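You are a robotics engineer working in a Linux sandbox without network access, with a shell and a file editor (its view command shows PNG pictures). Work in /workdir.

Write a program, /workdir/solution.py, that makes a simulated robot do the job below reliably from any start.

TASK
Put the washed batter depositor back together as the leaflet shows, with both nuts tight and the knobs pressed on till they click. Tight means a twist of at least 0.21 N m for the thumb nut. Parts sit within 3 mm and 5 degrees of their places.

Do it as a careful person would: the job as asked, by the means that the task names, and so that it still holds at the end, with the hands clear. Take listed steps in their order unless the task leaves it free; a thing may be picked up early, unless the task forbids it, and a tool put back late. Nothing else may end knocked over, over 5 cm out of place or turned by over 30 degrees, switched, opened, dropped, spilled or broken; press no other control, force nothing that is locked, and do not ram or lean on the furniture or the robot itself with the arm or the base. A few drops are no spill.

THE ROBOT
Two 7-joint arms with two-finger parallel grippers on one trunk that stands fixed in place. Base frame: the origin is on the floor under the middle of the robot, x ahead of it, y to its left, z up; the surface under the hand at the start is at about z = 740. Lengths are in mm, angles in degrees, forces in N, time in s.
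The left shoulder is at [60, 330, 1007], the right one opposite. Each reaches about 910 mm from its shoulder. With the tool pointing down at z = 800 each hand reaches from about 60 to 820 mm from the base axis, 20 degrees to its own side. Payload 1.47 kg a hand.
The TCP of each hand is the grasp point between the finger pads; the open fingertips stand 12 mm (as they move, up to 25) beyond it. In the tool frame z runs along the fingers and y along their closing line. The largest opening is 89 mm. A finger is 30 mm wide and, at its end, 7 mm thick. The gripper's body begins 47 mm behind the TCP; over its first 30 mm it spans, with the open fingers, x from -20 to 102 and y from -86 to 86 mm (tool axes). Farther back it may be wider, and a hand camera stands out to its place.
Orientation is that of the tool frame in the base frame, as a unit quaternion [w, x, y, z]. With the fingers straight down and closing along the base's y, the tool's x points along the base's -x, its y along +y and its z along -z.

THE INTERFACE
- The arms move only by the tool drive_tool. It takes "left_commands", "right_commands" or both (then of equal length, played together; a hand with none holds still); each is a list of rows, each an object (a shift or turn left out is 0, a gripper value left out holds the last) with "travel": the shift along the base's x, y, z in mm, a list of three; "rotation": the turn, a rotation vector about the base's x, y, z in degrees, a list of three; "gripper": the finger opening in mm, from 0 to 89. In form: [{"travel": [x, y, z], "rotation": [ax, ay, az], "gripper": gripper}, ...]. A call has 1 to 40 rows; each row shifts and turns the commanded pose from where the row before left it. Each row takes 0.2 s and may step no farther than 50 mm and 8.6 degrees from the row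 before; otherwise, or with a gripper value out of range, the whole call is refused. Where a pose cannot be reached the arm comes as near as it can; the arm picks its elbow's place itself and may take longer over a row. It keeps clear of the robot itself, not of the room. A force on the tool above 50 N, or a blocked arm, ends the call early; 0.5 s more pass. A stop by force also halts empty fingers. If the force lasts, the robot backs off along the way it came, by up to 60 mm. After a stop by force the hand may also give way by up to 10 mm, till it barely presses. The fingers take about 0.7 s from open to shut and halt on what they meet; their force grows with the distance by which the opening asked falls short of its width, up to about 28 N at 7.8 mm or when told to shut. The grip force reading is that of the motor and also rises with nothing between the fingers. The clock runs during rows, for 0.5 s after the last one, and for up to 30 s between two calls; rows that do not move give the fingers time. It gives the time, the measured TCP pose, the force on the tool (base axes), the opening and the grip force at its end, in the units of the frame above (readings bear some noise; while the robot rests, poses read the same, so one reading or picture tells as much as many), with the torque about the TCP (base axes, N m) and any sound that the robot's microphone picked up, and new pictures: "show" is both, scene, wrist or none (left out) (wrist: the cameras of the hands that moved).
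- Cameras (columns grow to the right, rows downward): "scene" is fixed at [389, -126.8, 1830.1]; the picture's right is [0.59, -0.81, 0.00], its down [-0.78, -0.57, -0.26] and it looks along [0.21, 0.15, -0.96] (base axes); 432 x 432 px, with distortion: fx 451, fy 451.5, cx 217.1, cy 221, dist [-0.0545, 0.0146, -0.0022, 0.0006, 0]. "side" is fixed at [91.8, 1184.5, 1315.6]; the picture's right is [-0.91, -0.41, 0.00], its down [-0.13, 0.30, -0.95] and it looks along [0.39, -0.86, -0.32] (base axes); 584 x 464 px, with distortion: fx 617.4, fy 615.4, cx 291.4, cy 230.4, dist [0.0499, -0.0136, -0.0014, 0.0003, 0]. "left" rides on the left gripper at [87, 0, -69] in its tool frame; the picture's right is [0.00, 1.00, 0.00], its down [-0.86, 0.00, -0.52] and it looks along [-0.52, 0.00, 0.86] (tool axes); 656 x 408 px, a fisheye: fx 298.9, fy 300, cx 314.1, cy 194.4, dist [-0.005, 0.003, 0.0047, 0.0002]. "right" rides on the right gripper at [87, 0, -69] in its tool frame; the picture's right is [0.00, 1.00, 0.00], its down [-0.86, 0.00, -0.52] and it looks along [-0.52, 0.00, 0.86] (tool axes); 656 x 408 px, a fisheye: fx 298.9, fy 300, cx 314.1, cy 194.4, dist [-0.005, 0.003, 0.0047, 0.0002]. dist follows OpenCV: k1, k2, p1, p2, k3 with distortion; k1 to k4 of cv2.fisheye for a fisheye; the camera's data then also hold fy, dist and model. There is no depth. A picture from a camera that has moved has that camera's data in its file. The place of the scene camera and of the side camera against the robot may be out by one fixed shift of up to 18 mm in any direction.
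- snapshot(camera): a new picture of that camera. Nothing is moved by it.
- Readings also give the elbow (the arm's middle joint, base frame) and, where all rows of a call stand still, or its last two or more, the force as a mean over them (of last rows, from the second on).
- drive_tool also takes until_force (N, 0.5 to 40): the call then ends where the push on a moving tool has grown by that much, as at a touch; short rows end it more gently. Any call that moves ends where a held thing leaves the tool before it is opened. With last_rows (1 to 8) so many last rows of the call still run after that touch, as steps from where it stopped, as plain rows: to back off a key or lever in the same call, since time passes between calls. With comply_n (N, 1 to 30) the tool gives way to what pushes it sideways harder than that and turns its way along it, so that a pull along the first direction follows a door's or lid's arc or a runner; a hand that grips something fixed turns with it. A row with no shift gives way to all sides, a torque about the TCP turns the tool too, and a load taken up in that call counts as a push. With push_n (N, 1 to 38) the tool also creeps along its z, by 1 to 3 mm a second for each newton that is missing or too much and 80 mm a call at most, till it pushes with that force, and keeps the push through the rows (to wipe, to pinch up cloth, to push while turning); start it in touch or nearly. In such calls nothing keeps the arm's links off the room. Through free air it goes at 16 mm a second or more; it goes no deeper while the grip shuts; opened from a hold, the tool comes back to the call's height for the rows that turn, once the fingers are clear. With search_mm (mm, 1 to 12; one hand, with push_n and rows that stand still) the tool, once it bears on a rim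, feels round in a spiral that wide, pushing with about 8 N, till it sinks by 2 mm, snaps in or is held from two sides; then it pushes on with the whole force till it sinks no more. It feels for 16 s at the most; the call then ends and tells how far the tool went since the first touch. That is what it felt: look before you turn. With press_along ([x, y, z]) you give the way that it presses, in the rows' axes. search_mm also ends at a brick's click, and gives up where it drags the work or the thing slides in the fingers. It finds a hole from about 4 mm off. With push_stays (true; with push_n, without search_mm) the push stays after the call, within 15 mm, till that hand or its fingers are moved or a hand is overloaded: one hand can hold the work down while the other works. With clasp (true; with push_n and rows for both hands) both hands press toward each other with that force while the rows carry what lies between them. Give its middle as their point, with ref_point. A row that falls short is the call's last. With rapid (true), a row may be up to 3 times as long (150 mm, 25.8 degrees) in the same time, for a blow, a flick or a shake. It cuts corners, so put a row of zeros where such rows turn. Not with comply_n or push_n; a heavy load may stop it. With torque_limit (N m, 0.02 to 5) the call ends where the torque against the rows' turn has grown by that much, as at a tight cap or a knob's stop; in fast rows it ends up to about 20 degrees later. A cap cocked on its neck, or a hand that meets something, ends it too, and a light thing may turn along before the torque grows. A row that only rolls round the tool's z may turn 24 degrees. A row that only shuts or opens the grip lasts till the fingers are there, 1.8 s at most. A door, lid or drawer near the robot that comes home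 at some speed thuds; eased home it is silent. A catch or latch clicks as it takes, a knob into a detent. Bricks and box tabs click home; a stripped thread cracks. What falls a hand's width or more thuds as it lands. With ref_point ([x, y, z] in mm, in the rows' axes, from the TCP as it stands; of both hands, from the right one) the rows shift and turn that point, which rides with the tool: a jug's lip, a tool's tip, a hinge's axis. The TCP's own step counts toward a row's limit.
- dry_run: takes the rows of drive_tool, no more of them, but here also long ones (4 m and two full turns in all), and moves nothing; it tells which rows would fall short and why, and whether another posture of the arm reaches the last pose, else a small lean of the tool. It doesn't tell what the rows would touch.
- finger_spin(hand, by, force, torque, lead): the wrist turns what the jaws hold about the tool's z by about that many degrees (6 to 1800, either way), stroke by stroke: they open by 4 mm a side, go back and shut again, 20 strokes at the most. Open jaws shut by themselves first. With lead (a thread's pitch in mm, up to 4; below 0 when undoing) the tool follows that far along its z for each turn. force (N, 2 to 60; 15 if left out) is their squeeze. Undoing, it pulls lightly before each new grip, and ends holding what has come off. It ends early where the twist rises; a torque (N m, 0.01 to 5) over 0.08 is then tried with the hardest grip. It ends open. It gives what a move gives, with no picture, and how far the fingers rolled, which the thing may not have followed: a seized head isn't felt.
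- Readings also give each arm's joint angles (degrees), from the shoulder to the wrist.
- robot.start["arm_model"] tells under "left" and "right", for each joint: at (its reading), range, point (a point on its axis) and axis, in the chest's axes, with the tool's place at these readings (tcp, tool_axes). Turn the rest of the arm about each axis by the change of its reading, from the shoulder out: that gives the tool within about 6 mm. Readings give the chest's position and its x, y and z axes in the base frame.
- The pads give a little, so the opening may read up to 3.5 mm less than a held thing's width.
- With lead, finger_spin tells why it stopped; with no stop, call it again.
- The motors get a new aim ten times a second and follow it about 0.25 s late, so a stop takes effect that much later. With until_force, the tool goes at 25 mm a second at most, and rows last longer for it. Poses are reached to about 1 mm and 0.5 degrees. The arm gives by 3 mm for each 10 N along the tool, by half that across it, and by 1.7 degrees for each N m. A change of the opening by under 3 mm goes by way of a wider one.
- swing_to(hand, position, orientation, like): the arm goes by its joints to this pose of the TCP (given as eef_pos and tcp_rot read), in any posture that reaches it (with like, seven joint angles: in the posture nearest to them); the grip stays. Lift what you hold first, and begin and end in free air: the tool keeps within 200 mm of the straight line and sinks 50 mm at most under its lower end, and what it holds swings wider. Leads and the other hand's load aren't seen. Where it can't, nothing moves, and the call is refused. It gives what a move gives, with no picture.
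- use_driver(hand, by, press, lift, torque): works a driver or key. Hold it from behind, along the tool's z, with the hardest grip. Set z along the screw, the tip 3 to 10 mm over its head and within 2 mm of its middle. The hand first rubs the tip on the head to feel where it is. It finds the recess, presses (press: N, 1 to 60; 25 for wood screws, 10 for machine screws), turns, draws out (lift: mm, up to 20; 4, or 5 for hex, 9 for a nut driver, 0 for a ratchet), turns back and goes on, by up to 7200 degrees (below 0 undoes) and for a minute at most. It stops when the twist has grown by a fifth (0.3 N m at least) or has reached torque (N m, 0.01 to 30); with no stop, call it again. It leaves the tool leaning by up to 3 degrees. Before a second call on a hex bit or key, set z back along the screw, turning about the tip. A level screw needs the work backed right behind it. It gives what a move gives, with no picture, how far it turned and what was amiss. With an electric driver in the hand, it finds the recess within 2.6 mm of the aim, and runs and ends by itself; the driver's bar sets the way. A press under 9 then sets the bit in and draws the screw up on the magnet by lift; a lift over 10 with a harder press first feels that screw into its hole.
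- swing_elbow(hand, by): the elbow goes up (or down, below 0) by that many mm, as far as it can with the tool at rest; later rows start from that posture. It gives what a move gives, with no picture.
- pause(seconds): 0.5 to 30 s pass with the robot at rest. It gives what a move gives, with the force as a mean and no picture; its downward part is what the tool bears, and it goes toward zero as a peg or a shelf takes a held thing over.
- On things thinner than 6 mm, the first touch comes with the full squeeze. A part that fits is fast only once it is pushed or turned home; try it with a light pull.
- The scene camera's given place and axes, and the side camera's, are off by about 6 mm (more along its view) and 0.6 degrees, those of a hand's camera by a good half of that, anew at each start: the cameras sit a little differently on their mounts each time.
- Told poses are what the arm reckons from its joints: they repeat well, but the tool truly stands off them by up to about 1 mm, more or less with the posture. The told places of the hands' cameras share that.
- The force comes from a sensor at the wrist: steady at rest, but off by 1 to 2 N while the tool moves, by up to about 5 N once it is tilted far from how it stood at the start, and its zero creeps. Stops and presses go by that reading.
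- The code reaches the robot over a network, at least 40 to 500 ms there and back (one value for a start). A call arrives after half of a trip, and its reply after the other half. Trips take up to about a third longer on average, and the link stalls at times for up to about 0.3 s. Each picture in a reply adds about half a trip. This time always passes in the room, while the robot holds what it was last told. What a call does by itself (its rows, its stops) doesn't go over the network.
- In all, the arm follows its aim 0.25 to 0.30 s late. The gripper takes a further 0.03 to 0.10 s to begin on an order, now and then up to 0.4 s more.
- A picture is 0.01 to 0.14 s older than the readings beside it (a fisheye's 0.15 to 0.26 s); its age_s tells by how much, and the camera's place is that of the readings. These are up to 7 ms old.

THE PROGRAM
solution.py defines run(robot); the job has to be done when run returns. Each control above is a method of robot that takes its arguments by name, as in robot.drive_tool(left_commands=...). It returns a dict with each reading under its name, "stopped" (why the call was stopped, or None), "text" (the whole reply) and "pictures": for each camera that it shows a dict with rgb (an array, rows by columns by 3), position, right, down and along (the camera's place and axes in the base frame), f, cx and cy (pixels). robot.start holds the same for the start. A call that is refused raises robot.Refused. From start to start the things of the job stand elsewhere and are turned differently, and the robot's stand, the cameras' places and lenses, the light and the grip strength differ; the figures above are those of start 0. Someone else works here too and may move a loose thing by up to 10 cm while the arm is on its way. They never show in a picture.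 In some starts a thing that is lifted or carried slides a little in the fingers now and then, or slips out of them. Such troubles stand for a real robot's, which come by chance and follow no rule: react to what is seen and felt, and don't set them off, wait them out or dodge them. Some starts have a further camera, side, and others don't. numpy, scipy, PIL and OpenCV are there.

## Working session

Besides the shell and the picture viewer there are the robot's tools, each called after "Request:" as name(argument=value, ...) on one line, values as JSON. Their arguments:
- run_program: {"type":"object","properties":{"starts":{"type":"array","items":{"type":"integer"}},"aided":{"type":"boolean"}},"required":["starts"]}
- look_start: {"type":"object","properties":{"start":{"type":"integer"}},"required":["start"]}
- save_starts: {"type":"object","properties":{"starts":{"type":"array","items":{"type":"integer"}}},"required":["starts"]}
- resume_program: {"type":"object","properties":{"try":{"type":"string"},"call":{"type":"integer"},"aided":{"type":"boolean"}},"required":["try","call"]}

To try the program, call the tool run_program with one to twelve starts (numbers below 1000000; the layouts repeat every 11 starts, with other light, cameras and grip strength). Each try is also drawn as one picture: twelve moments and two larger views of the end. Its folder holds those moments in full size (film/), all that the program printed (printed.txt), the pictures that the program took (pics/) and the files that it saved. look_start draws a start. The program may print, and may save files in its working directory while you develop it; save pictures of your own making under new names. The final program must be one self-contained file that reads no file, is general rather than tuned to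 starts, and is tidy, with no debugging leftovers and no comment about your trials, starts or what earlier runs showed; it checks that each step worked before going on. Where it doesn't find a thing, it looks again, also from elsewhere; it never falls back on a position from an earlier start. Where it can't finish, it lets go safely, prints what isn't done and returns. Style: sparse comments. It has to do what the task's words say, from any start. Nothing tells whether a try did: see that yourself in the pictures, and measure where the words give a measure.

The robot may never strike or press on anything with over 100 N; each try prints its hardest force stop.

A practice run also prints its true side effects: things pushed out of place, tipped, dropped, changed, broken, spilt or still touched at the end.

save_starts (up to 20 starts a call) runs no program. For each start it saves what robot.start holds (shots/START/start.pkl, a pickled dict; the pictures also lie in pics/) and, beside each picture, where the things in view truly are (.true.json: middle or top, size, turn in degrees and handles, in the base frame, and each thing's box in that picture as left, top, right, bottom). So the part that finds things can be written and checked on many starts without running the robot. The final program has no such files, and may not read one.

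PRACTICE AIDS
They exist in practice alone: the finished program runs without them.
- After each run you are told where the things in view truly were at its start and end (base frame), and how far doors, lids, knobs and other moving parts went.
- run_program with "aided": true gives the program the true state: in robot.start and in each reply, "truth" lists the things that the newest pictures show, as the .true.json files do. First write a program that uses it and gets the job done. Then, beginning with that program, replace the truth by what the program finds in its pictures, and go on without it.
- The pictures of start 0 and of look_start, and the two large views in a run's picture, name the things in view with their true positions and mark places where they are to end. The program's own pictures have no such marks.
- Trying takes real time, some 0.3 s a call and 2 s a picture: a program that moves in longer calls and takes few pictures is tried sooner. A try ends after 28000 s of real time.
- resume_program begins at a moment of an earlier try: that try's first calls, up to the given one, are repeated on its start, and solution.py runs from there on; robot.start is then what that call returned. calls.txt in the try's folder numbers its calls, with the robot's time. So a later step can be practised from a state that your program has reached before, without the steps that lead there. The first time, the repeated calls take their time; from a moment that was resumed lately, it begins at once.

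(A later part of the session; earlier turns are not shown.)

```bash
cd /workdir; cat src/d_room.py src/e_plan.py
```

```text
# ---------------------------------------------------------------- the room

CORNER, CELL, CELLS = np.array([120.0, -860.0]), 2.0, (520, 860)


def disc(diameter):
    return cv2.getStructuringElement(cv2.MORPH_ELLIPSE, (2 * int(diameter / 2) + 1,) * 2)


def cell_of(points):
    ij = np.rint((np.asarray(points)[..., :2] - CORNER) / CELL).astype(int)
    return np.clip(ij[..., 0], 0, CELLS[0] - 1), np.clip(ij[..., 1], 0, CELLS[1] - 1)


def footprint(points):
    return cv2.convexHull(np.int32(np.column_stack(cell_of(points)[::-1])))


def under(points, grow):
    """The cells under these points and round them."""
    mask = cv2.fillConvexPoly(np.zeros(CELLS, np.uint8), footprint(points), 1)
    return cv2.dilate(mask, disc(2 * grow / CELL)) > 0


def zone_round(point, reach):
    return point[0] - reach, point[0] + reach, point[1] - reach, point[1] + reach


class Part:
    def __init__(self, kind, T, score=0.0, slot=None):
        self.kind, self.shape, self.spec = kind, SHAPES[kind], SPECS[kind]
        self.T, self.score, self.slot, self.misses = T, score, slot, 0

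    @property
    def at(self):
        return apply(self.T, self.shape.middle)

    @property
    def points(self):
        return apply(self.T, self.shape.all_points)

    @property
    def fallen(self):
        return self.kind not in FLAT and lean_of(self.T) > 25

    @property
    def moves(self):
        """The ways in which its pose on the table is open."""
        if self.kind in FLAT:
            return SLIDE_AND_TURN
        if not 25 < lean_of(self.T) < 155:
            return SLIDE
        return np.vstack([SLIDE_AND_TURN, np.r_[0, 0, 0, unit(np.cross(UP, self.T[:3, 2]))]])

    def gone(self, view):
        """Whether the view plainly shows the mat where the part should be."""
        size = view.pixel(self.at)
        if size > 0.06 * self.shape.radius + 0.8 or not view.shows(self.at[None])[0]:
            return False
        points, normals = self.shape.outline(self.T, view.eye, 40)
        probes = points - (2.0 if self.kind == 'barrel' else 3.0) * normals
        return view.has('mat', probes).mean() > 0.62 and view.has(self.shape.colour, probes).mean() < 0.2

    def clashes(self, other):
        room = 0.72 * (min(self.shape.radius, 40) + min(other.shape.radius, 40))
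        return self.shape.colour == other.shape.colour and np.linalg.norm((self.at - other.at)[:2]) < room

    def like(self, other):
        return self.kind == other.kind and self.T[:3, 2] @ other.T[:3, 2] > 0.7


class Room:
    """What stands on the table. Space is free where the mat has been seen through it."""
    LEVELS = np.array([3.0, 18.0, 33.0, 48.0])

    def __init__(self, frame):
        xs, ys = (CORNER[i] + 0.5 * CELL + np.arange(0, CELLS[i], 2) * CELL for i in (0, 1))
        self.voxels = np.stack(np.meshgrid(xs, ys, TABLE + self.LEVELS, indexing='ij'), -1).astype(np.float32)
        self.mat, self.seen = np.zeros((2,) + self.voxels.shape[:3], np.int16)
        self.frame, self.parts, self.toppled = frame, [], {'nozzle'}

    def carve(self, view):
        uv = view.project(self.voxels)
        shown = sample(view.clear, uv) > 0
        self.seen += shown
        self.mat += shown & (sample(view.maps['mat'], uv) > 150)

    def vacate(self, part):
        if part.kind not in FLAT and part.points[:, 2].min() < TABLE + 4:
            self.mat[(under(part.points, 3) & ~self.beyond)[::2, ::2]] += 2

    def chart(self):
        """Works out the heights of the fixtures and of what lies beyond the mat."""
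        solid = np.uint8((self.mat < 2) & ((self.mat < 1) | (self.seen > 3))).repeat(2, 0).repeat(2, 1)
        foot = cv2.morphologyEx(solid[..., 0], cv2.MORPH_OPEN, disc(20))
        labels = cv2.connectedComponents(foot)[1]
        self.beyond = (labels > 0) & np.isin(labels, np.r_[labels[0], labels[-1], labels[:, 0], labels[:, -1]])
        self.fixture = foot > 0
        inside = np.nonzero((~self.beyond[70:330]).mean(0) > 0.5)[0]
        self.sides = CORNER[1] + CELL * inside[[0, -1]]
        beyond = np.uint8(self.beyond)
        near = cv2.dilate(beyond, np.ones((71, 71), np.uint8)) > 0
        low = np.float32((solid * (self.LEVELS + 12)).max(2) * (~near | (solid[..., 0] > 0)))
        for part in self.loose():
            if part.kind not in FLAT:
                low[under(part.points, 3)] = 0
        low[under(apply(self.frame, FRAME_TOPS[0]), 12)] = 0
        low = cv2.morphologyEx(cv2.morphologyEx(low, cv2.MORPH_CLOSE, disc(3)), cv2.MORPH_OPEN, disc(5))
        broad = cv2.dilate(cv2.morphologyEx(beyond, cv2.MORPH_OPEN, np.ones((91, 91), np.uint8)), disc(25)) > 0
        leaning = np.minimum(12 + 2.1 * CELL * cv2.distanceTransform(beyond, cv2.DIST_L2, 5), 280)
        self.ground = np.where(self.beyond, np.where(broad, leaning, 240), low)
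        self.ground[:, :inside[0]] = self.ground[:, inside[-1]:] = 330
        self.ground[:70] = 0

    def heights(self, without=None, parts=None):
        """The height of the top of things over each cell."""
        ground, things = np.float32(self.ground + TABLE), np.zeros(CELLS, np.float32)
        if without and without.slot is None and without.kind in FLAT:
            ground[under(without.points, 45) & ~self.beyond] = TABLE
        elif without and without.slot is None:
            ground[under(without.points, 8) & ~self.fixture] = TABLE
        solids = [apply(self.frame, solid) for solid in FRAME_EDGES.solids]
        solids += [apply(p.T, solid) for p in parts or self.parts if p is not without for solid in p.shape.bulk]
        for points in sorted(solids, key=lambda points: points[:, 2].max()):
            cv2.fillConvexPoly(things, footprint(points), points[:, 2].max())
        return np.maximum(ground, things)

    def hidden(self, point, eye):
        """Whether the depositor stands between the eye and a point."""
        top = max([SHELF] + [p.spec.seat + p.shape.height for p in self.parts if p.slot is not None])
        line = apply(np.linalg.inv(self.frame), np.linspace(point, eye, 80))
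        return ((abs(line[:, 0]) < 31) & (abs(line[:, 1]) < 139) & (line[:, 2] < top + 3)).any()

    def loose(self, kind=None):
        return [p for p in self.parts if p.slot is None and kind in (None, p.kind)]

    def open_slots(self, kind):
        return [s for s in SPECS[kind].slots if not any(p.kind == kind and p.slot == s for p in self.parts)]

    def missing(self, kind):
        return len(self.open_slots(kind)) > sum(p.misses < 2 for p in self.loose(kind))

    def spot(self, view, kind, level, zone, aloft=False):
        """The round parts of a kind that the view shows on the mat, or aloft on something at this level."""
        shape, rests = SHAPES[kind], [(0, 0)]
        if kind in self.toppled:
            rests += [(lean, bearing) for lean in SPECS[kind].leans for bearing in range(0, 360, 15 if lean < 180 else 360)]

        def possible(at):
            barred = self.fixture if shape.colour == 'white' else self.beyond
            return aloft or not (barred[cell_of(at)] or self.hidden(at, view.eye))

        hits = [(score, T) for lean, bearing in rests
                for score, T in search(view, shape, shape.resting(level, lean, bearing), zone, 0.42 if lean else 0.5)
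                if possible(apply(T, shape.middle))]
        tried = []
        for score, T in sorted(hits, key=lambda hit: -hit[0]):
            part = Part(kind, T)
            if sum(part.clashes(p) and part.like(p) for p in tried) < 3:
                part.T, match = fit(shape, T, [view], part.moves, stiff=0.1 if part.fallen else 0.02)
                part.score = score + match - 0.1 * view.pixel(part.at) - 0.12 * part.fallen
                if kind == 'barrel' and part.fallen:
                    part.score += 0.5 * (fit(GLASS, part.T, [view], reaches=(1,))[1] - 0.5)
                tried.append(part)
        return [part for part in tried if part.score > 1.1]

    def weigh(self, part, views):
        """Refines a find with the nearest views that show it, and rates it by how well they all agree."""
        views = [view for view in views if view.shows(part.points[::9]).mean() > 0.8 and not self.hidden(part.at, view.eye)]
        views = sorted(views, key=lambda view: view.pixel(part.at))[:4]
        if len(views) > 1:
            part.T, match = fit(part.shape, part.T, views, part.moves, (5, 2.5, 1), 0.1)
            part.score = 0.5 * part.score + match

    def merge(self, found, views):
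        """Takes in what was found, and drops what the views show not to be there."""
        for part in self.loose():
            if any(view.pixel(part.at) < 1.2 and view.shows(part.at[None])[0] for view in views):
                part.score = min(part.score, 1.3)
        fresh, kept = [], []
        for part in sorted(found, key=lambda p: -p.score):
            if sum(part.clashes(p) and part.like(p) for p in fresh) < 3:
                self.weigh(part, views)
                fresh.append(part)
        for part in sorted(self.loose() + fresh, key=lambda p: -p.score):
            rival = next((p for p in kept if p.clashes(part)), None)
            if rival:
                rival.misses = max(rival.misses, part.misses)
            elif not any(part.gone(view) for view in views):
                kept.append(part)
        self.parts = [p for p in self.parts if p.slot is not None] + kept

    def notice(self, views, zone=ZONE):
        """Brings the list of loose round parts up to date from views that show the same state."""
        level, kinds = self.frame[2, 3], [k for k in SPECS if k not in FLAT and self.open_slots(k)]
        self.merge([p for view in views for kind in kinds for p in self.spot(view, kind, level, zone)], views)
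        kinds = [k for k in kinds if self.missing(k) and k not in self.toppled]
        if kinds:
            self.toppled.update(kinds)
            self.merge([p for view in views for kind in kinds for p in self.spot(view, kind, level, zone)], views)
        self.chart()

    def notice_aloft(self, kind, views):
        """Seeks round parts that have fallen onto the depositor."""
        fitted, found = [p for p in self.parts if p.slot is not None], []
        for level in [SHELF] + [p.spec.seat + p.shape.height for p in fitted if p.kind in FLAT]:
            for view in views:
                for part in self.spot(view, kind, self.frame[2, 3] + level, zone_round(self.frame[:3, 3], 150), True):
                    x, y, _ = apply(np.linalg.inv(self.frame), part.at)
                    if abs(x) < 30 and abs(y) < 138 and part.score > 1.4 and not any(part.clashes(p) for p in fitted):
                        found.append(part)
        self.merge(found, views)

    def notice_flat(self, kind, views, levels=(REST_TOP,)):
        """Seeks the plate or the bar, lying at one of these heights above the mat."""
        shape, found = SHAPES[kind], []
        barred = self.beyond | under(apply(self.frame, FRAME_TOPS[1]), 0)
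        for view in views:
            for level in levels:
                for T in search_flat(view, shape, self.frame[2, 3] + level, lambda points: barred[cell_of(points)]):
                    T, match = fit(shape.face, T, [view], SLIDE_AND_TURN, (6, 3, 1.5, 1))
                    inside = apply(T, BARE[kind])
                    shade = sample(view.image, view.project(inside))[:, 0]
                    own = (shade < 0.62) == (kind == 'bar')
                    if view.has('mat', inside).mean() < 0.2 and own.mean() > 0.8 and not barred[cell_of(T[:3, 3])]:
                        found.append(Part(kind, T, match - shade.std() / shade.mean()))
        found = sorted(found, key=lambda p: -p.score)[:8]
        for part in found:
            near = sorted(views, key=lambda view: view.pixel(part.at) - view.shows(part.points).mean())[:3]
            part.T, match = fit(shape.face, part.T, near, SLIDE_AND_TURN, (4, 2, 1))
            part.score = (part.score + match) / 2
        log('flat', [(round(p.score, 2), p.at, turn_of(p.T[:3, :3])[2].round(1)) for p in sorted(found, key=lambda p: -p.score)[:8]])
        best = max(found, key=lambda p: p.score, default=None)
        if best and best.score > 0.5:
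            best.score += 1
            best.misses = max([p.misses for p in self.loose(kind) if p.clashes(best)], default=0)
            self.parts = [p for p in self.parts if p.kind != kind or not p.clashes(best) and p.misses] + [best]


# ---------------------------------------------------------------- planning

# tool: its pose in the part's frame; lean: that of the part when it is set down; price: of setting it down
Grip = namedtuple('Grip', 'width tool lean price')
Plan = namedtuple('Plan', 'cost arm part grip pick opening place slot')
BEARINGS = np.array([pose(turn=spin(UP * a)) for a in np.arange(-180.0, 180.0, 7.5)])
HALF_TURN = BEARINGS[0]
LIFT = 95.0


def hand_points(opening, step=3.5):
    fingers, body = gripper_boxes(opening)
    return (np.vstack([skin(box, step if i % 4 < 2 else 2 * step) for i, box in enumerate(fingers)]),
            np.vstack([skin(box, 3.2 * step) for box in body]))


def sunk(heights, tools, points):
    """For each tool pose, how deep the points lie under the tops of things."""
    world = points @ tools[:, :3, :3].transpose(0, 2, 1) + tools[:, None, :3, 3]
    return (heights[cell_of(world)] - world[..., 2]).max(1)


def grown(heights, by):
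    return cv2.dilate(heights, disc(2 * by / CELL))


def strain(arm, tools, rise):
    """Rates tool poses, and the same poses higher up, for the arm's reach and the room for its elbow."""
    cost, psi = np.zeros(len(tools)), np.degrees(np.arctan2(tools[:, 0, 1], -tools[:, 1, 1]))
    for T in (tools, raised(tools, rise)):
        far, bearing, wrist, elbow = arm.reaches(T)
        roll = abs(wrap(psi - bearing))
        bend = np.degrees(np.arccos((unit(wrist - elbow) * T[:, :3, 2]).sum(1)))
        cost += np.maximum(far - 615, 0) / 25 + np.maximum(roll - 110, 0) / 50 + np.maximum(30 - bend, 0) / 20
        cost[(far > REACH) | (far < 290) | (roll > 152) | (arm.sign * elbow[:, 1] > arm.elbow_limit + 15)] = np.inf
        for point in (T[:, :3, 3], wrist):
            cost[np.linalg.norm((point - arm.rest[:3, 3] * [1, -1, 1])[:, :2], axis=1) < 240] = np.inf
    return cost


class Space:
    """Rates tool poses for how crowded the hand would be and how hard the arm would find them."""

    def __init__(self, heights, margin=0.0):
        heights = heights + np.float32(margin * (heights > TABLE + 1))
        self.maps = [grown(heights, by) for by in (0, 2, 4, 8, 14)]
        self.wide = cv2.dilate(heights, np.ones((51, 51), np.uint8))

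    def rate(self, arm, tools, opening, rise):
        cost = strain(arm, tools, rise)
        _, _, wrist, elbow = arm.reaches(tools)
        for point in (wrist, 0.7 * wrist + 0.3 * elbow):
            cost[self.wide[cell_of(point)] > point[:, 2] - 65] = np.inf
        fingers, body = hand_points(opening) if np.isfinite(cost).any() else (None, None)
        for points, lower, prices in ((fingers, 0, (100, 6, 2, 0.6, 0.2)), (body, 5, (100, 100, 20, 3, 0.6))):
            close = np.nonzero(cost < 100)[0]
            for heights, price in list(zip(self.maps, prices))[::-1]:
                close = close[sunk(heights, tools[close], points) > -lower] if len(close) else close
                cost[close] += price
        return cost

    def blind(self, tools, target):
        """Whether something stands between the camera and the target as the hand comes down."""
        eyes = (raised(tools, 30) @ CAMERA_MOUNT)[:, :3, 3]
        line = target + (eyes[:, None] - target) * np.linspace(0.15, 0.9, 16)[:, None]
        return (self.maps[2][cell_of(line)] > line[..., 2]).any(1)


def grips(part, level):
    """The grips worth trying on a part as it lies, each with its tool poses and a price for the tool's tilt."""
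    kind, spec, lean = part.kind, part.spec, lean_of(part.T)
    if not part.fallen:
        at = apply(part.T, UP * spec.grip)
        stances = part.T @ BEARINGS[[0, 24]] if kind in FLAT else pose(at - UP * spec.grip) @ BEARINGS
        for tilt in range(-12, 43, 6):
            limits = [(tilt, spec.grip - spec.floor), (tilt, max(at[2] - level, 4))]
            tool = hold(kind, spec.width, spec.grip, tilt, limits)
            if tool is not None:
                yield Grip(spec.width, tool, 0, 16 if kind == 'nozzle' else 7), stances @ tool, abs(tilt) / 15 + (tilt < 0)
        return
    width, height = FALLEN_GRIPS[kind]
    at, axis = apply(part.T, UP * height), part.T[:3, 2]
    if lean > 155:
        lies = [(180, pose(at + UP * height, spin([0, 180, 0])) @ BEARINGS)]
        targets = [(90, 20), (104, 23)]
    else:
        T = pose(part.T[:3, 3], spin(UP * np.degrees(np.arctan2(axis[1], axis[0]))) @ spin([0, lean, 0]))
        lies = [(lean, T[None]), (-lean, (T @ HALF_TURN)[None])]
        targets = [(0, 16 if kind == 'nozzle' else 7), (lean, 26)] + [(9, 10), (17, 14)] * (kind != 'nozzle')
    body = hand_points(width, 8)[1]
    for before, stances in lies:
        for tilt in range(-30, 61, 6):
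            for after, price in [(sign * a, price) for a, price in targets for sign in ((1, -1) if a else (1,))]:
                own, rest = tilt + before, part.shape.resting(0, after)
                then, room = wrap(own - after), apply(rest, UP * height)[2] - spec.floor * (kind == 'nozzle' and not after)
                tool = hold(kind, width, height, own, [(tilt, at[2] - level), (then, room)]) if -50 < then < 81 else None
                if tool is not None and apply(rest @ tool, body)[:, 2].min() > 7:
                    awkward = sum(max(t - 40, 0) / 12 + max(-t, 0) / 14 for t in (tilt, then))
                    yield Grip(width, tool, after, price), stances @ tool, awkward


def seat_of(arm, kind, slot):
    return arm.frame @ pose((0, slot, SPECS[kind].seat))


def placing(space, arm, kind, grip, T, fitting):
    """The cheapest tool pose that sets a part down as in the pose T, however turned."""
    spec, at = SPECS[kind], T[:3, 3] * [1, 1, 0]
    tools = (T @ BEARINGS[[0, 24]] if kind in FLAT else pose(at) @ BEARINGS @ pose(-at) @ T) @ grip.tool
    low = raised(tools, spec.entry if fitting and kind == 'ring' else 0.5)
    cost = space.rate(arm, low, grip.width + 7, 30 + spec.entry * fitting)
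    if fitting and kind == 'nut':
        cost += abs(wrap(np.degrees(np.arctan2(tools[:, 0, 1], -tools[:, 1, 1])) - arm.reaches(tools)[1] - 100)) / 10
    return cost.min(), tools[cost.argmin()]


def plans(heights, arms, part, slots):
    """Ways to bring a part to one of the slots, or else to a free spot that is yet to be chosen."""
    taking, setting, out = Space(heights, 4), Space(heights), []
    doubt = 4 * part.misses + 5 * max(0, 1.3 - part.score)
    for arm in arms:
        for grip, tools, awkward in grips(part, arm.frame[2, 3]):
            extra = 0.3 * np.linalg.norm(tools[:, :3, :3] - arm.tool[:3, :3], axis=(1, 2)) + 3 * taking.blind(tools, part.at)
            best = (np.inf,)
            for gap, price in ((11, 0.0), (6, 0.8)):
                if best[0] > 2:
                    cost = taking.rate(arm, tools, grip.width + gap, LIFT) + extra + price
                    best = min(best, (cost.min(), grip.width + gap, cost.argmin()))
            if best[0] > 60:
                continue
            plan = Plan(best[0] + awkward + doubt + 0.5 * arm.parked, arm, part, grip, tools[best[2]], best[1], None, None)
            direct = not grip.lean and (part.kind == 'nozzle' or not part.fallen)
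            if direct and np.degrees(np.arccos(-grip.tool[2, 2])) < part.spec.tilt + 1:
                for slot in slots:
                    cost, place = placing(setting, arm, part.kind, grip, seat_of(arm, part.kind, slot), True)
                    out.append(plan._replace(cost=plan.cost + cost, place=place, slot=slot))
            if part.kind not in FLAT:
                out.append(plan._replace(cost=plan.cost + grip.price))
    return [plan for plan in out if plan.cost < 90]


def route(arm, heights, start, goal, points):
    """The corners of a way to the goal that keeps the points, given in the tool frame, above everything."""
    wide, close = grown(heights, 22), grown(heights, 6)
    ends = max(sunk(close, np.array([start, goal]), points).max(), -5)
    for top in min(start[2, 3], goal[2, 3]) + np.arange(0, 380, 22.0):
        corners = [arm.drawn_in(raised(T, max(top - T[2, 3], 0))) for T in (start, goal)]
        if sunk(wide, np.array(arm.sweep(corners, 20)), points).max() < -16:
            if sunk(close, np.array(arm.sweep([start, *corners, goal], 20)), points).max() <= ends + 2:
                return [start, *corners, goal]
    return None
```

```bash
cd /workdir; cat src/f_job.py
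```

```text
# ---------------------------------------------------------------- getting about and looking round

# held: the part's pose in the tool frame; seen: that pose as the camera made it out
Load = namedtuple('Load', 'part grip held seen')


class Robot:
    """The two arms and what they know of the room."""

    def __init__(self, robot):
        self.robot, self.last = robot, robot.start
        self.arms = (Arm(self, 'right'), Arm(self, 'left'))
        self.room, self.views, self.load, self.busy = None, [], None, None

    def outline(self, opening, part=None, held=None):
        points = hand_points(opening, 8)
        return np.vstack(points + (apply(held, part.shape.all_points),) if part else points)

    def travel(self, arm, goal, opening=None):
        """Takes the tool to the goal over the top of things, with the other arm out of the way."""
        if self.busy not in (None, arm):
            self.park()
        self.busy, start = arm, arm.tool
        if np.linalg.norm((goal - start)[:2, 3]) > 8 or np.linalg.norm((goal - start)[:3, :3]) > 0.1:
            part, held = (self.load.part, self.load.held) if self.load else (None, None)
            keys = route(arm, self.room.heights(part), start, goal, self.outline(max(arm.width, opening or 0), part, held))
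            if keys is None:
                raise Trouble('no clear way')
            arm.glide(keys[1])
            arm.cross(keys[2])
        if opening and opening != arm.opening:
            arm.grip(opening)
        arm.glide(goal)

    def park(self):
        self.travel(self.busy, self.busy.rest)
        self.busy.parked, self.busy = True, None

    def look(self, arm):
        view = arm.look()
        self.room.carve(view)
        return view

    def vantage(self, spot, arms=None):
        """An arm, and a pose of its tool, from which the camera looks down on a spot."""
        heights, points = grown(self.room.heights(), 26), self.outline(89)
        for back in range(40, 260, 20):
            for arm in sorted(arms or self.arms, key=lambda arm: -arm.sign * spot[1]):
                way = unit((spot - arm.shoulder) * [1, 1, 0])
                for height in (235, 290):
                    T = pose((*(spot - back * way)[:2], TABLE + height), tool_axes(np.degrees(np.arctan2(way[1], way[0])), 31))
                    if strain(arm, T[None], 0)[0] < 0.6 and sunk(heights, T[None], points)[0] < -20:
                        return arm, T
        return None, None

    def look_down(self, spot, arms=None):
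        """A view of the spot from above, in a list that is empty if the hand can't get there."""
        arm, T = self.vantage(np.array([*spot[:2], TABLE]), arms)
        if arm is None:
            return []
        try:
            self.travel(arm, T, 89)
        except Trouble:
            return []
        return [self.look(arm)]

    def seek(self, kind, near):
        """Looks over the mat, outward from a point, till enough parts of the kind are known."""
        spots = block((400, 590, 790), np.arange(self.room.sides[0] + 110, self.room.sides[1] - 50, 190), [TABLE])
        views = []
        for spot in [near] + sorted(spots, key=lambda spot: np.linalg.norm((spot - near)[:2])):
            if not self.room.missing(kind):
                return
            view = self.look_down(spot)
            views = views[-2:] + view
            self.room.notice(view)
            if kind in FLAT and len(views) > 1:
                self.room.notice_flat(kind, views, (REST_TOP, 0))
            elif kind not in FLAT and self.room.missing(kind):
                self.room.notice_aloft(kind, view)
            log('  seek', kind, spot[:2], [(p.at, round(lean_of(p.T)), round(p.score, 2)) for p in self.room.loose(kind)])

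    def free_spots(self, near, heights):
        """Places on the mat with room round them, the roomiest and nearest to a point first."""
        room = cv2.distanceTransform(np.uint8(heights < TABLE + 1), cv2.DIST_L2, 5) * CELL
        spots = block(np.arange(380, 640, 10.0), np.arange(-420, 421, 10.0), [0.0])
        worth = np.minimum(room[cell_of(spots)], 110) - 0.15 * np.linalg.norm(spots[:, :2] - near, axis=1)
        best = []
        for spot in spots[np.argsort(-worth)]:
            if room[cell_of(spot)] > 40 and len(best) < 30 and all(np.linalg.norm(spot - other) > 35 for other in best):
                best.append(spot)
        return best

    def find_frame(self):
        found = [fit(FRAME_EDGES, T, self.views, SLIDE_AND_TURN, (12, 8, 5, 4))
                 for view in self.views for yaw in (0, -6, 6, -12, 12, -18, 18)
                 for _, T in search(view, FRAME, FRAME.resting(TABLE + 6.9, 0, yaw), (440, 860, -400, 400), 0.45)[:3]]
        T, match = max(found, key=lambda f: f[1], default=(None, 0))
        log('frame', [(round(m, 2), T[:2, 3]) for T, m in sorted(found, key=lambda f: -f[1])[:3]])
        return T if match > 0.4 else None

    def rechart(self, frame):
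        self.room = Room(frame)
        for view in self.views:
            self.room.carve(view)
        self.room.chart()
        for arm, edge in zip(self.arms, self.room.sides):
            arm.elbow_limit = max(arm.sign * self.robot.start[arm.side + '_elbow'][1], arm.sign * edge - 135)

    def feel_table(self, arm):
        """Touches the mat at a free spot. Gives its height, and views of the fingers over it."""
        def over(spot, height):
            return pose(spot + UP * (TABLE + height), tool_axes(arm.reaches(pose(spot + UP * 800, tool_axes(0, 0)))[1], 0))

        space = Space(self.room.heights())
        spots = [spot for spot in self.free_spots((560, self.room.frame[1, 3] + arm.sign * 120), space.maps[0])
                 if space.rate(arm, over(spot, 27)[None], 30, 170)[0] < 0.5]
        for spot in spots[:4]:
            self.travel(arm, over(spot, 190))
            views = []
            for opening in (89, 60, 30):
                arm.grip(opening)
                views.append(self.look(arm))
            if views[0].has('mat', circle(32, TABLE, *spot[:2])).mean() < 0.7:
                continue
            arm.glide(over(spot, 48))
            touched = arm.shift(-UP * 36, 1.2, until_force=3)
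            level = arm.tool[2, 3] - fingertip(arm.width)
            log('level', level)
            arm.shift(UP * 130)
            if touched and abs(level - TABLE) < 8:
                return level, views
        raise Trouble('the table was not found')

    def set_up(self, arm):
        """Finds how the arm's camera sits, and where the frame and the table are for this arm."""
        s, (x, y) = arm.sign, self.room.frame[:2, 3]
        own = s * np.clip(s * y, -30, 400)
        for higher in (0, 25, -15):
            views = []
            for at, psi, tilt in (((x - 135, own + s * 50, 1000), -s * 150, 0), ((x - 110, own + s * 40, 985), -s * 100, 10),
                                  ((x - 45, own + s * 40, 980), -s * 45, 30), ((x - 25, own, 965), 0, 31),
                                  ((x - 60, own + s * 20, 950), s * 80, 0)):
                self.travel(arm, pose(at + UP * higher, tool_axes(psi, tilt)), 89)
                views.append(self.look(arm))
            self.room.chart()
            others = [self.views[self.arms.index(arm)]]
            for spot in ((x + 130, y + s * 110), (x + 50, y + s * 340)):
                others += self.look_down(spot, [arm])
                self.room.chart()
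            start = self.room.frame.copy()
            start[2, 3], fingers = self.feel_table(arm)
            arm.fix, arm.frame, agree = calibrate(start, views, fingers)
            log('cal', arm.fix[:3, 3], arm.frame[:3, 3], turn_of(arm.frame[:3, :3])[2], agree)
            if agree > 0.75:
                for view in others:
                    view.mount(arm.fix)
                    view.mask_hand()
                self.views += views + others[1:] + fingers[:1]
                return
        raise Trouble('the frame could not be measured')

    def survey(self):
        self.views = [View(self.last['pictures'][arm.side], arm.width) for arm in self.arms]
        frame = self.find_frame()
        for arm in self.arms:
            if frame is None:
                arm.glide(pose(arm.tool[:3, 3] + [110, 0, 0], tool_axes(180, -20)))
                self.views.append(arm.look())
                frame = self.find_frame()
        if frame is None:
            raise Trouble('the frame was not found')
        self.rechart(frame)
        self.busy = self.arms[1]
        for arm in self.arms:
            self.set_up(arm)
        self.rechart(self.arms[0].frame)
        self.room.notice(self.views)
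        for kind in FLAT:
            self.room.notice_flat(kind, self.views)
```

```bash
cd /workdir; cat src/g_job.py; cat w8.py
```

```text
# ---------------------------------------------------------------- the job

def squared(part, tool):
    """A part's pose in the tool frame once the pads have centred and squared it."""
    H = np.linalg.inv(tool) @ part.T
    grip, axis = apply(H, UP * part.spec.grip) * [1, 0, 1], unit(H[:3, 2] * [1, 0, 1])
    x = np.array([0, np.sign(H[1, 0]), 0.0]) if part.kind in FLAT else np.cross([0, -1.0, 0], axis)
    return pose(grip - axis * part.spec.grip, np.column_stack([x, np.cross(axis, x), axis]))


def apart(shape, A, B):
    return np.linalg.norm(apply(A, shape.all_points) - apply(B, shape.all_points), axis=1).max()


class Job(Robot):
    # ---- choosing

    def choose(self, parts, slots, arms=None, avoid=None):
        """The cheapest plan that can be carried out for one of the parts, or None."""
        options = []
        for part in parts:
            heights, early = self.room.heights(part), 2 * (part.at[0] > self.room.frame[0, 3])
            options += [(plan.cost - early, plan, heights) for plan in plans(heights, arms or self.arms, part, slots)]
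        for _, plan, heights in sorted(options, key=lambda option: option[0])[:30]:
            if plan.slot is None:
                plan = plan._replace(place=self.parking(plan.arm, plan.part, plan.grip, heights, slots, avoid))
            if plan.place is None:
                continue
            arm, start, goal = plan.arm, raised(plan.pick, 30), raised(plan.place, plan.part.spec.entry + 18)
            keys = route(arm, heights, start, goal, self.outline(plan.grip.width, plan.part, np.linalg.inv(plan.grip.tool)))
            if keys and arm.can([arm.tool, raised(plan.pick, LIFT), plan.pick, *keys[1:3], plan.place]):
                log('plan', plan.part.kind, plan.part.at, round(lean_of(plan.part.T)), arm.side, plan.cost, np.array(tool_angles(plan.pick)), plan.opening, plan.slot, np.array(tool_angles(plan.place)), plan.grip.lean, plan.place[:2, 3] if plan.slot is None else '')
                return plan
        return None

    def parking(self, arm, part, grip, heights, slots=(), avoid=None):
        """A tool pose that sets a part down on the mat, in reach of an arm that also reaches the slots."""
        def reached(other, at):
            return strain(other, pose(at) @ BEARINGS @ pose(turn=tool_axes(0, 0)), LIFT).min() < 1.5

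        space, level = Space(heights), arm.frame[2, 3]
        takers = [a for a in self.arms if any(reached(a, seat_of(a, part.kind, s)[:3, 3]) for s in slots)] or self.arms
        for spot in self.free_spots((520, 0), heights):
            useless = not part.fallen and np.linalg.norm((spot - part.at)[:2]) < 30
            if useless or avoid is not None and np.linalg.norm((spot - avoid)[:2]) < 130:
                continue
            if any(reached(other, spot + UP * level) for other in takers):
                cost, place = placing(space, arm, part.kind, grip, pose(spot) @ part.shape.resting(level, grip.lean), False)
                if cost < 4:
                    return place
        return None

    def make_room(self, kind):
        """A plan that moves a neighbour away from a part that can't be taken, or None."""
        pairs = [(np.linalg.norm((p.at - q.at)[:2]), p, q) for p in self.room.loose(kind) for q in self.room.loose()
                 if q.kind not in FLAT + (kind,)]
        for distance, part, neighbour in sorted(pairs, key=lambda pair: pair[0]):
            plan = self.choose([neighbour], (), avoid=part.at) if distance < 120 + part.shape.radius else None
            if plan:
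                return plan
        return None

    def walled_in(self):
        """A plan that brings forward a part that the growing depositor would put out of reach, or None."""
        order = list(SPECS)
        for part in self.room.loose():
            if part.kind in FLAT + ('nozzle',) or part.misses or part.at[0] < self.room.frame[0, 3] - 60:
                continue
            before = order[:order.index(part.kind)]
            then = [Part(k, seat_of(self.arms[0], k, s), slot=s) for k in before for s in SPECS[k].slots]
            then += [p for p in self.room.loose() if p.kind not in before]
            later = min([plan.cost for plan in plans(self.room.heights(part, then), self.arms, part, ())], default=99)
            plan = self.choose([part], ()) if later > 15 else None
            if plan and plan.cost < later - 3:
                log('  walled in', later)
                return plan
        return None

    # ---- taking

    def sight(self, arm, part, views):
        """Measures a loose part's pose. Gives it and the share of its edges that agree."""
        shape, T = part.shape if part.fallen else part.shape.face, part.T
        lowest = part.points[:, 2].min() - arm.frame[2, 3]
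        for level in (0, REST_TOP):
            if abs(lowest - level) < 2.5:
                T = raised(T, level - lowest)
        T, match = fit(shape, T, views, part.moves, (6, 3, 1.5, 0.7))
        across = unit(np.cross(UP + [0.01, 0, 0], T[:3, 2]))
        turns = np.eye(3) if part.kind in FLAT else [across, np.cross(across, T[:3, 2])]
        moves = np.vstack([np.eye(6)[:3], np.hstack([np.zeros_like(turns), turns])])
        free, better = fit(shape, T, views, moves, (5, 3, 1.5, 0.7), stiff=0.3)
        log('  sight', len(views), T[:3, 3], match, 'free', free[:3, 3], lean_of(free), better)
        if len(views) > 1 and better > match + (0.03 if part.fallen else 0.2):
            return free, better
        return T, max(match, better - 0.1)

    def approach(self, plan):
        """Looks at the part from above. Gives the view and the part as it is now known."""
        arm, part = plan.arm, plan.part
        self.travel(arm, raised(plan.pick, LIFT), plan.opening)
        view = self.look(arm)
        self.room.notice([view], zone_round(part.at, 160))
        same = [p for p in self.room.loose(part.kind) if p.clashes(part)]
        if same:
            T, match = self.sight(arm, same[0], [view])
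            if match > 0.45:
                same[0].T, same[0].score = T, 1 + match
                return view, same[0]
            same[0].misses += 1
        raise Trouble('it is not where it was')

    def take(self, plan, slots, avoid):
        arm = plan.arm
        first, part = self.approach(plan)
        part.misses += 1
        plan = self.choose([part], slots, [arm], avoid)
        if plan is None:
            raise Trouble('there is no room for the fingers')
        tips = apply(plan.pick, block((-15, 15), [0], [fingertip(plan.opening)]))[:, 2].min()
        hover = part.points[:, 2].max() + 12 - tips
        self.travel(arm, raised(plan.pick, LIFT if apart(part.shape, plan.pick, raised(arm.tool, -LIFT)) > 10 else hover), plan.opening)
        arm.glide(raised(plan.pick, hover))
        pick, second = plan.pick, arm.look()
        T, match = self.sight(arm, part, [first, second])
        if match > 0.45 and fit(part.shape if part.fallen else part.shape.face, T, [second], reaches=(1,))[1] > 0.35:
            moved = T @ np.linalg.inv(part.T)
            pick = moved @ pick if part.fallen or part.kind in FLAT else pose(apply(moved, part.at) - part.at) @ pick
            part.T = T
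        elif part.gone(second) or not Space(self.room.heights(part)).blind(pick[None], part.at)[0]:
            raise Trouble('it has moved')
        arm.settle(raised(pick, hover), 0.7)
        if arm.shift(-UP * (hover - 3.5), 5, until_force=5):
            raise Trouble('the fingers met something')
        if part.kind == 'ring':
            arm.shift(-UP * 12, 1.2, until_force=2.5)
        else:
            arm.settle(pick, 0.7)
        arm.grip(plan.grip.width - (3 if part.kind == 'ring' else 12 if part.fallen else 9))
        log('  grip', part.kind, arm.width, arm.reading('grasp_force'), (arm.tool - pick)[:3, 3])
        if not arm.opening + 1.3 < arm.width < plan.grip.width + 2.5:
            raise Trouble('the grip missed')
        view = arm.look()
        held = squared(part, view.tool)
        seen, match = self.in_hand(part, view, held)
        self.load = Load(part, plan.grip, seen if match > 0.6 and apart(part.shape, seen, held) > 3 else held, seen)
        self.room.vacate(part)
        if arm.shift(UP * 30, 8, until_force=15):
            raise Trouble('it is stuck')
        part.misses -= 1
        return plan

    def in_hand(self, part, view, held):
        """Measures a held part's pose in the tool frame."""
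        x, y, z = view.tool[:3, :3].T
        moves = np.array([np.r_[x, 0, 0, 0], np.r_[z, 0, 0, 0], np.r_[0, 0, 0, y], np.r_[0.3 * y, 0, 0, 0]])
        T, match = fit(part.shape.face, view.tool @ held, [view], moves, (4, 2, 1, 0.5), stiff=1.0)
        seen = np.linalg.inv(view.tool) @ T
        log('  in hand', apply(seen, part.shape.middle) - apply(held, part.shape.middle), turn_of(seen[:3, :3] @ held[:3, :3].T)[1], match)
        return seen, match

    def check_load(self, arm):
        """Makes sure that the part is still held, and follows it if it has slid in the fingers."""
        part, grip, held, before = self.load
        view = arm.look()
        if arm.width < arm.opening + 1:
            raise Trouble('it slipped from the fingers')
        seen, match = self.in_hand(part, view, before)
        if match > 0.5 and apart(part.shape, seen, before) > 2.5:
            log('  SLID')
            self.load = Load(part, grip, seen @ np.linalg.inv(before) @ held, seen)

    # ---- setting down and fitting

    def release(self, arm, T, slot):
        part = self.load.part
        self.load, part.T, part.slot, part.score = None, T, slot, 1.3
        arm.grip(max(arm.width, part.spec.width) + 7)
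        arm.shift(UP * 45, 15)

    def set_down(self, arm, place):
        part = self.load.part
        self.travel(arm, raised(place, 30))
        self.check_load(arm)
        gap = apply(arm.tool @ self.load.held, part.shape.all_points)[:, 2].min() - arm.frame[2, 3]
        arm.shift(-UP * max(gap - 7, 0), 12)
        arm.shift(-UP * 16, 1.3, until_force=3)
        T = arm.tool @ self.load.held
        if part.kind not in FLAT and lean_of(T) < 25:
            T = pose((*T[:2, 3], arm.frame[2, 3]))
        self.release(arm, T, None)
        self.room.notice([self.look(arm)], zone_round(part.at, 120))

    def lower(self, arm, goal, entry, force=6.0):
        """Lowers the load to its place, feeling for it if need be. Gives how far above it the tool came to rest."""
        arm.glide(raised(goal, entry + 3))
        arm.settle(raised(goal, entry + 3))
        arm.shift(-UP * (entry + 9), 1.5, until_force=force)
        log('  lowered', (arm.tool - goal)[:3, 3], arm.reading('wrist_force'))
        if (arm.tool - goal)[2, 3] > 3:
            arm.drive([{}], push_n=10, search_mm=4, press_along=[0, 0, -1])
            log('  searched', (arm.tool - goal)[:3, 3], arm.reading('wrist_force'))
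        return (arm.tool - goal)[2, 3]

    def slide_in(self, arm, goal):
        return self.lower(arm, goal, self.load.part.spec.entry) < 2.5

    def drop_in(self, arm, goal):
        """The ring is let go at the rim of the nozzle's cup, where the fingers can't follow."""
        rim = raised(goal, SPECS['ring'].entry)
        arm.glide(raised(rim, 3))
        arm.settle(raised(rim, 3))
        arm.shift(-UP * 9, 1.2, until_force=3)
        log('  lowered', (arm.tool - rim)[:3, 3], arm.reading('wrist_force'))
        return True

    def press_on(self, arm, goal):
        arm.clicked = False
        arm.glide(raised(goal, 18))
        arm.settle(raised(goal, 18))
        arm.shift(-UP * 25, 1.5, until_force=6)
        log('  lowered', (arm.tool - goal)[:3, 3], arm.reading('wrist_force'))
        if not arm.clicked and (arm.tool - goal)[2, 3] > 8:
            arm.drive([{}], push_n=10, search_mm=4, press_along=[0, 0, -1])
        for force in (12, 20):
            if not arm.clicked and (arm.tool - goal)[2, 3] < 8:
                arm.shift(-UP * 15, 1.0, until_force=force)
                log('  pressed', (arm.tool - goal)[:3, 3], arm.reading('wrist_force'))
        return arm.clicked

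    def screw_on(self, arm, goal):
        if self.lower(arm, raised(goal, 8), 9, 4) > 3:
            return False
        arm.drive([dict(rotation=[0, 0, -15])] * 12, push_n=4, press_along=[0, 0, -1])
        log('  turned', (arm.tool - goal)[:3, 3], arm.reading('torque'))
        if not arm.shift(UP * 6, 0.7, until_force=8):
            return False
        log('  pulled', (arm.tool - goal)[:3, 3], arm.reading('wrist_force'))
        arm.drive([{}], push_n=1, press_along=[0, 0, -1])
        for _ in range(7):
            self.last = self.robot.finger_spin(hand=arm.side, by=1800, lead=1.25, torque=0.3)
            log('  spun', (arm.tool - goal)[:3, 3], self.last['stopped'])
            if self.last['stopped']:
                break
        if 'torque' not in (self.last['stopped'] or ''):
            raise Trouble('the nut did not tighten')
        return True

    def fit_in(self, plan):
        arm, part = plan.arm, plan.part
        seat, planned = seat_of(arm, part.kind, plan.slot), plan.place @ self.load.held
        if part.kind in FLAT:
            seat = seat if seat[:3, 0] @ planned[:3, 0] > 0 else seat @ HALF_TURN
        else:
            seat = pose(seat[:3, 3], spin(UP * np.degrees(np.arctan2(planned[1, 0], planned[0, 0]))))
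        way = {'ring': self.drop_in, 'nut': self.screw_on, 'knob': self.press_on}.get(part.kind, self.slide_in)
        for _ in range(3):
            self.travel(arm, raised(seat @ np.linalg.inv(self.load.held), part.spec.entry + 18))
            self.check_load(arm)
            goal = seat @ np.linalg.inv(self.load.held)
            if way(arm, goal):
                self.release(arm, seat, plan.slot)
                return self.confirm(arm, part)
            if arm.shift(UP * (part.spec.entry + 18 - (arm.tool - goal)[2, 3]), 4, until_force=25):
                raise Trouble('it is stuck')
        raise Trouble('it does not go into its place')

    def seated(self, part, view):
        shape = IN_PLACE.get(part.kind, part.shape.face)
        T, match = fit(shape, part.T, [view], SLIDE if part.kind in IN_PLACE else np.eye(6)[:3], stiff=0.1)
        log('  check', part.kind, (T - part.T)[:3, 3], match)
        return match > 0.5 and np.linalg.norm((T - part.T)[:3, 3]) < 3

    def confirm(self, arm, part):
        self.seated(part, arm.look())

    # ---- the whole

    def recover(self, kind):
        """Gets the hand free and empty after trouble, and looks at what is there now."""
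        arm, load = self.busy, self.load
        if arm is None:
            return
        where = arm.tool[:3, 3]
        if load and arm.opening + 1 < arm.width < load.grip.width + 2.5:
            arm.shift(UP * 25, 6, until_force=20)
            place = self.parking(arm, load.part, load.grip, self.room.heights(load.part))
            if place is not None:
                return self.set_down(arm, place)
        if load:
            self.load = None
            self.room.parts.remove(load.part)
            self.room.toppled.add(load.part.kind)
            self.last = self.robot.pause(seconds=2)
        if arm.width < 80:
            arm.grip(arm.width + 8)
        arm.run([arm.drawn_in(raised(arm.tool, 15.0 * i)) for i in range(1, 1 + int(np.clip((TABLE + 160 - where[2]) / 15, 0, 6)))], until_force=15)
        self.room.notice([self.look(arm)], zone_round(where, 200))
        self.seek(load.part.kind if load else kind, where)

    def advance(self, kind):
        """Does the next thing toward fitting a part of this kind."""
        slots, avoid = self.room.open_slots(kind), None
        if not self.room.loose(kind) or all(p.misses > 1 for p in self.room.loose(kind)):
            self.seek(kind, self.room.frame[:3, 3] + [120, 0, 0])
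        plan = self.walled_in() if len(slots) == len(SPECS[kind].slots) else None
        plan = plan or self.choose(self.room.loose(kind), slots)
        if plan is None:
            plan = self.make_room(kind)
            avoid = plan and plan.part.at
        if plan is None:
            raise Trouble('it was not found, or there is no way to take it')
        plan = self.take(plan, slots if plan.part.kind == kind else (), avoid)
        if plan.slot is None:
            self.set_down(plan.arm, plan.place)
        else:
            self.fit_in(plan)

    def assemble(self):
        for kind in SPECS:
            if self.room.missing(kind):
                self.seek(kind, self.room.frame[:3, 3] + [120, 0, 0])
        for kind in SPECS:
            tries = 0
            while self.room.open_slots(kind):
                checkpoint(self, kind)
                left = len(self.room.open_slots(kind))
                try:
                    self.advance(kind)
                except Trouble as trouble:
                    log('TROUBLE', trouble)
                    for _ in range(3):
                        try:
                            self.recover(kind)
                            break
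                        except Trouble as again:
                            log('TROUBLE again', again)
                tries = 0 if len(self.room.open_slots(kind)) < left else tries + 1
                if tries > 12:
                    raise Trouble(f'a {kind} could not be fitted')
        self.park()
# plan-only dry run on a surveyed layout
from off import *
import lib
def sim(s):
    job=load(f'018_start{s}'); R=job.room
    for a in job.arms: a.clicked=False
    R.parts=[Part(k,T,sc) for k,T,sc in pickle.load(open(f'v/parts{s}.pkl','rb'))]
    lib.log=lambda *a:None
    for k in FLAT: R.notice_flat(k,job.views)
    R.chart(); out=[]
    for kind in SPECS:
        tries=0
        while R.open_slots(kind) and tries<8:
            tries+=1; slots=R.open_slots(kind); t=time.time(); tag=''
            plan=job.walled_in() if len(slots)==len(SPECS[kind].slots) else None
            if plan: tag='W'
            plan=plan or job.choose(R.loose(kind),slots)
            if not plan: plan=job.make_room(kind); tag='M'
            if not plan: out.append(f'NOPLAN {kind} {[p.at.round() for p in R.loose(kind)]}'); R.parts+=[Part(kind,seat_of(job.arms[0],kind,x),slot=x) for x in slots]; break
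            p=plan.part; a0,a1=tool_angles(plan.pick),tool_angles(plan.place)
            if plan.cost>6 or tag or plan.slot is None or p.fallen: out.append(f'{tag}{p.kind}({p.at[0]:.0f},{p.at[1]:.0f}){plan.arm.side[0]} c{plan.cost:.0f} t{a0[1]:.0f}/{a1[1]:.0f}'+(f'->{plan.place[:2,3].round()}' if plan.slot is None else '')+f' {time.time()-t:.0f}s')
            R.vacate(p); p.T=plan.place@np.linalg.inv(plan.grip.tool); p.slot=plan.slot; R.chart()
    return out
for s in map(int,sys.argv[1:]):
    t=time.time(); print(s,'; '.join(sim(s)),f'[{time.time()-t:.0f}s]',flush=True)
```

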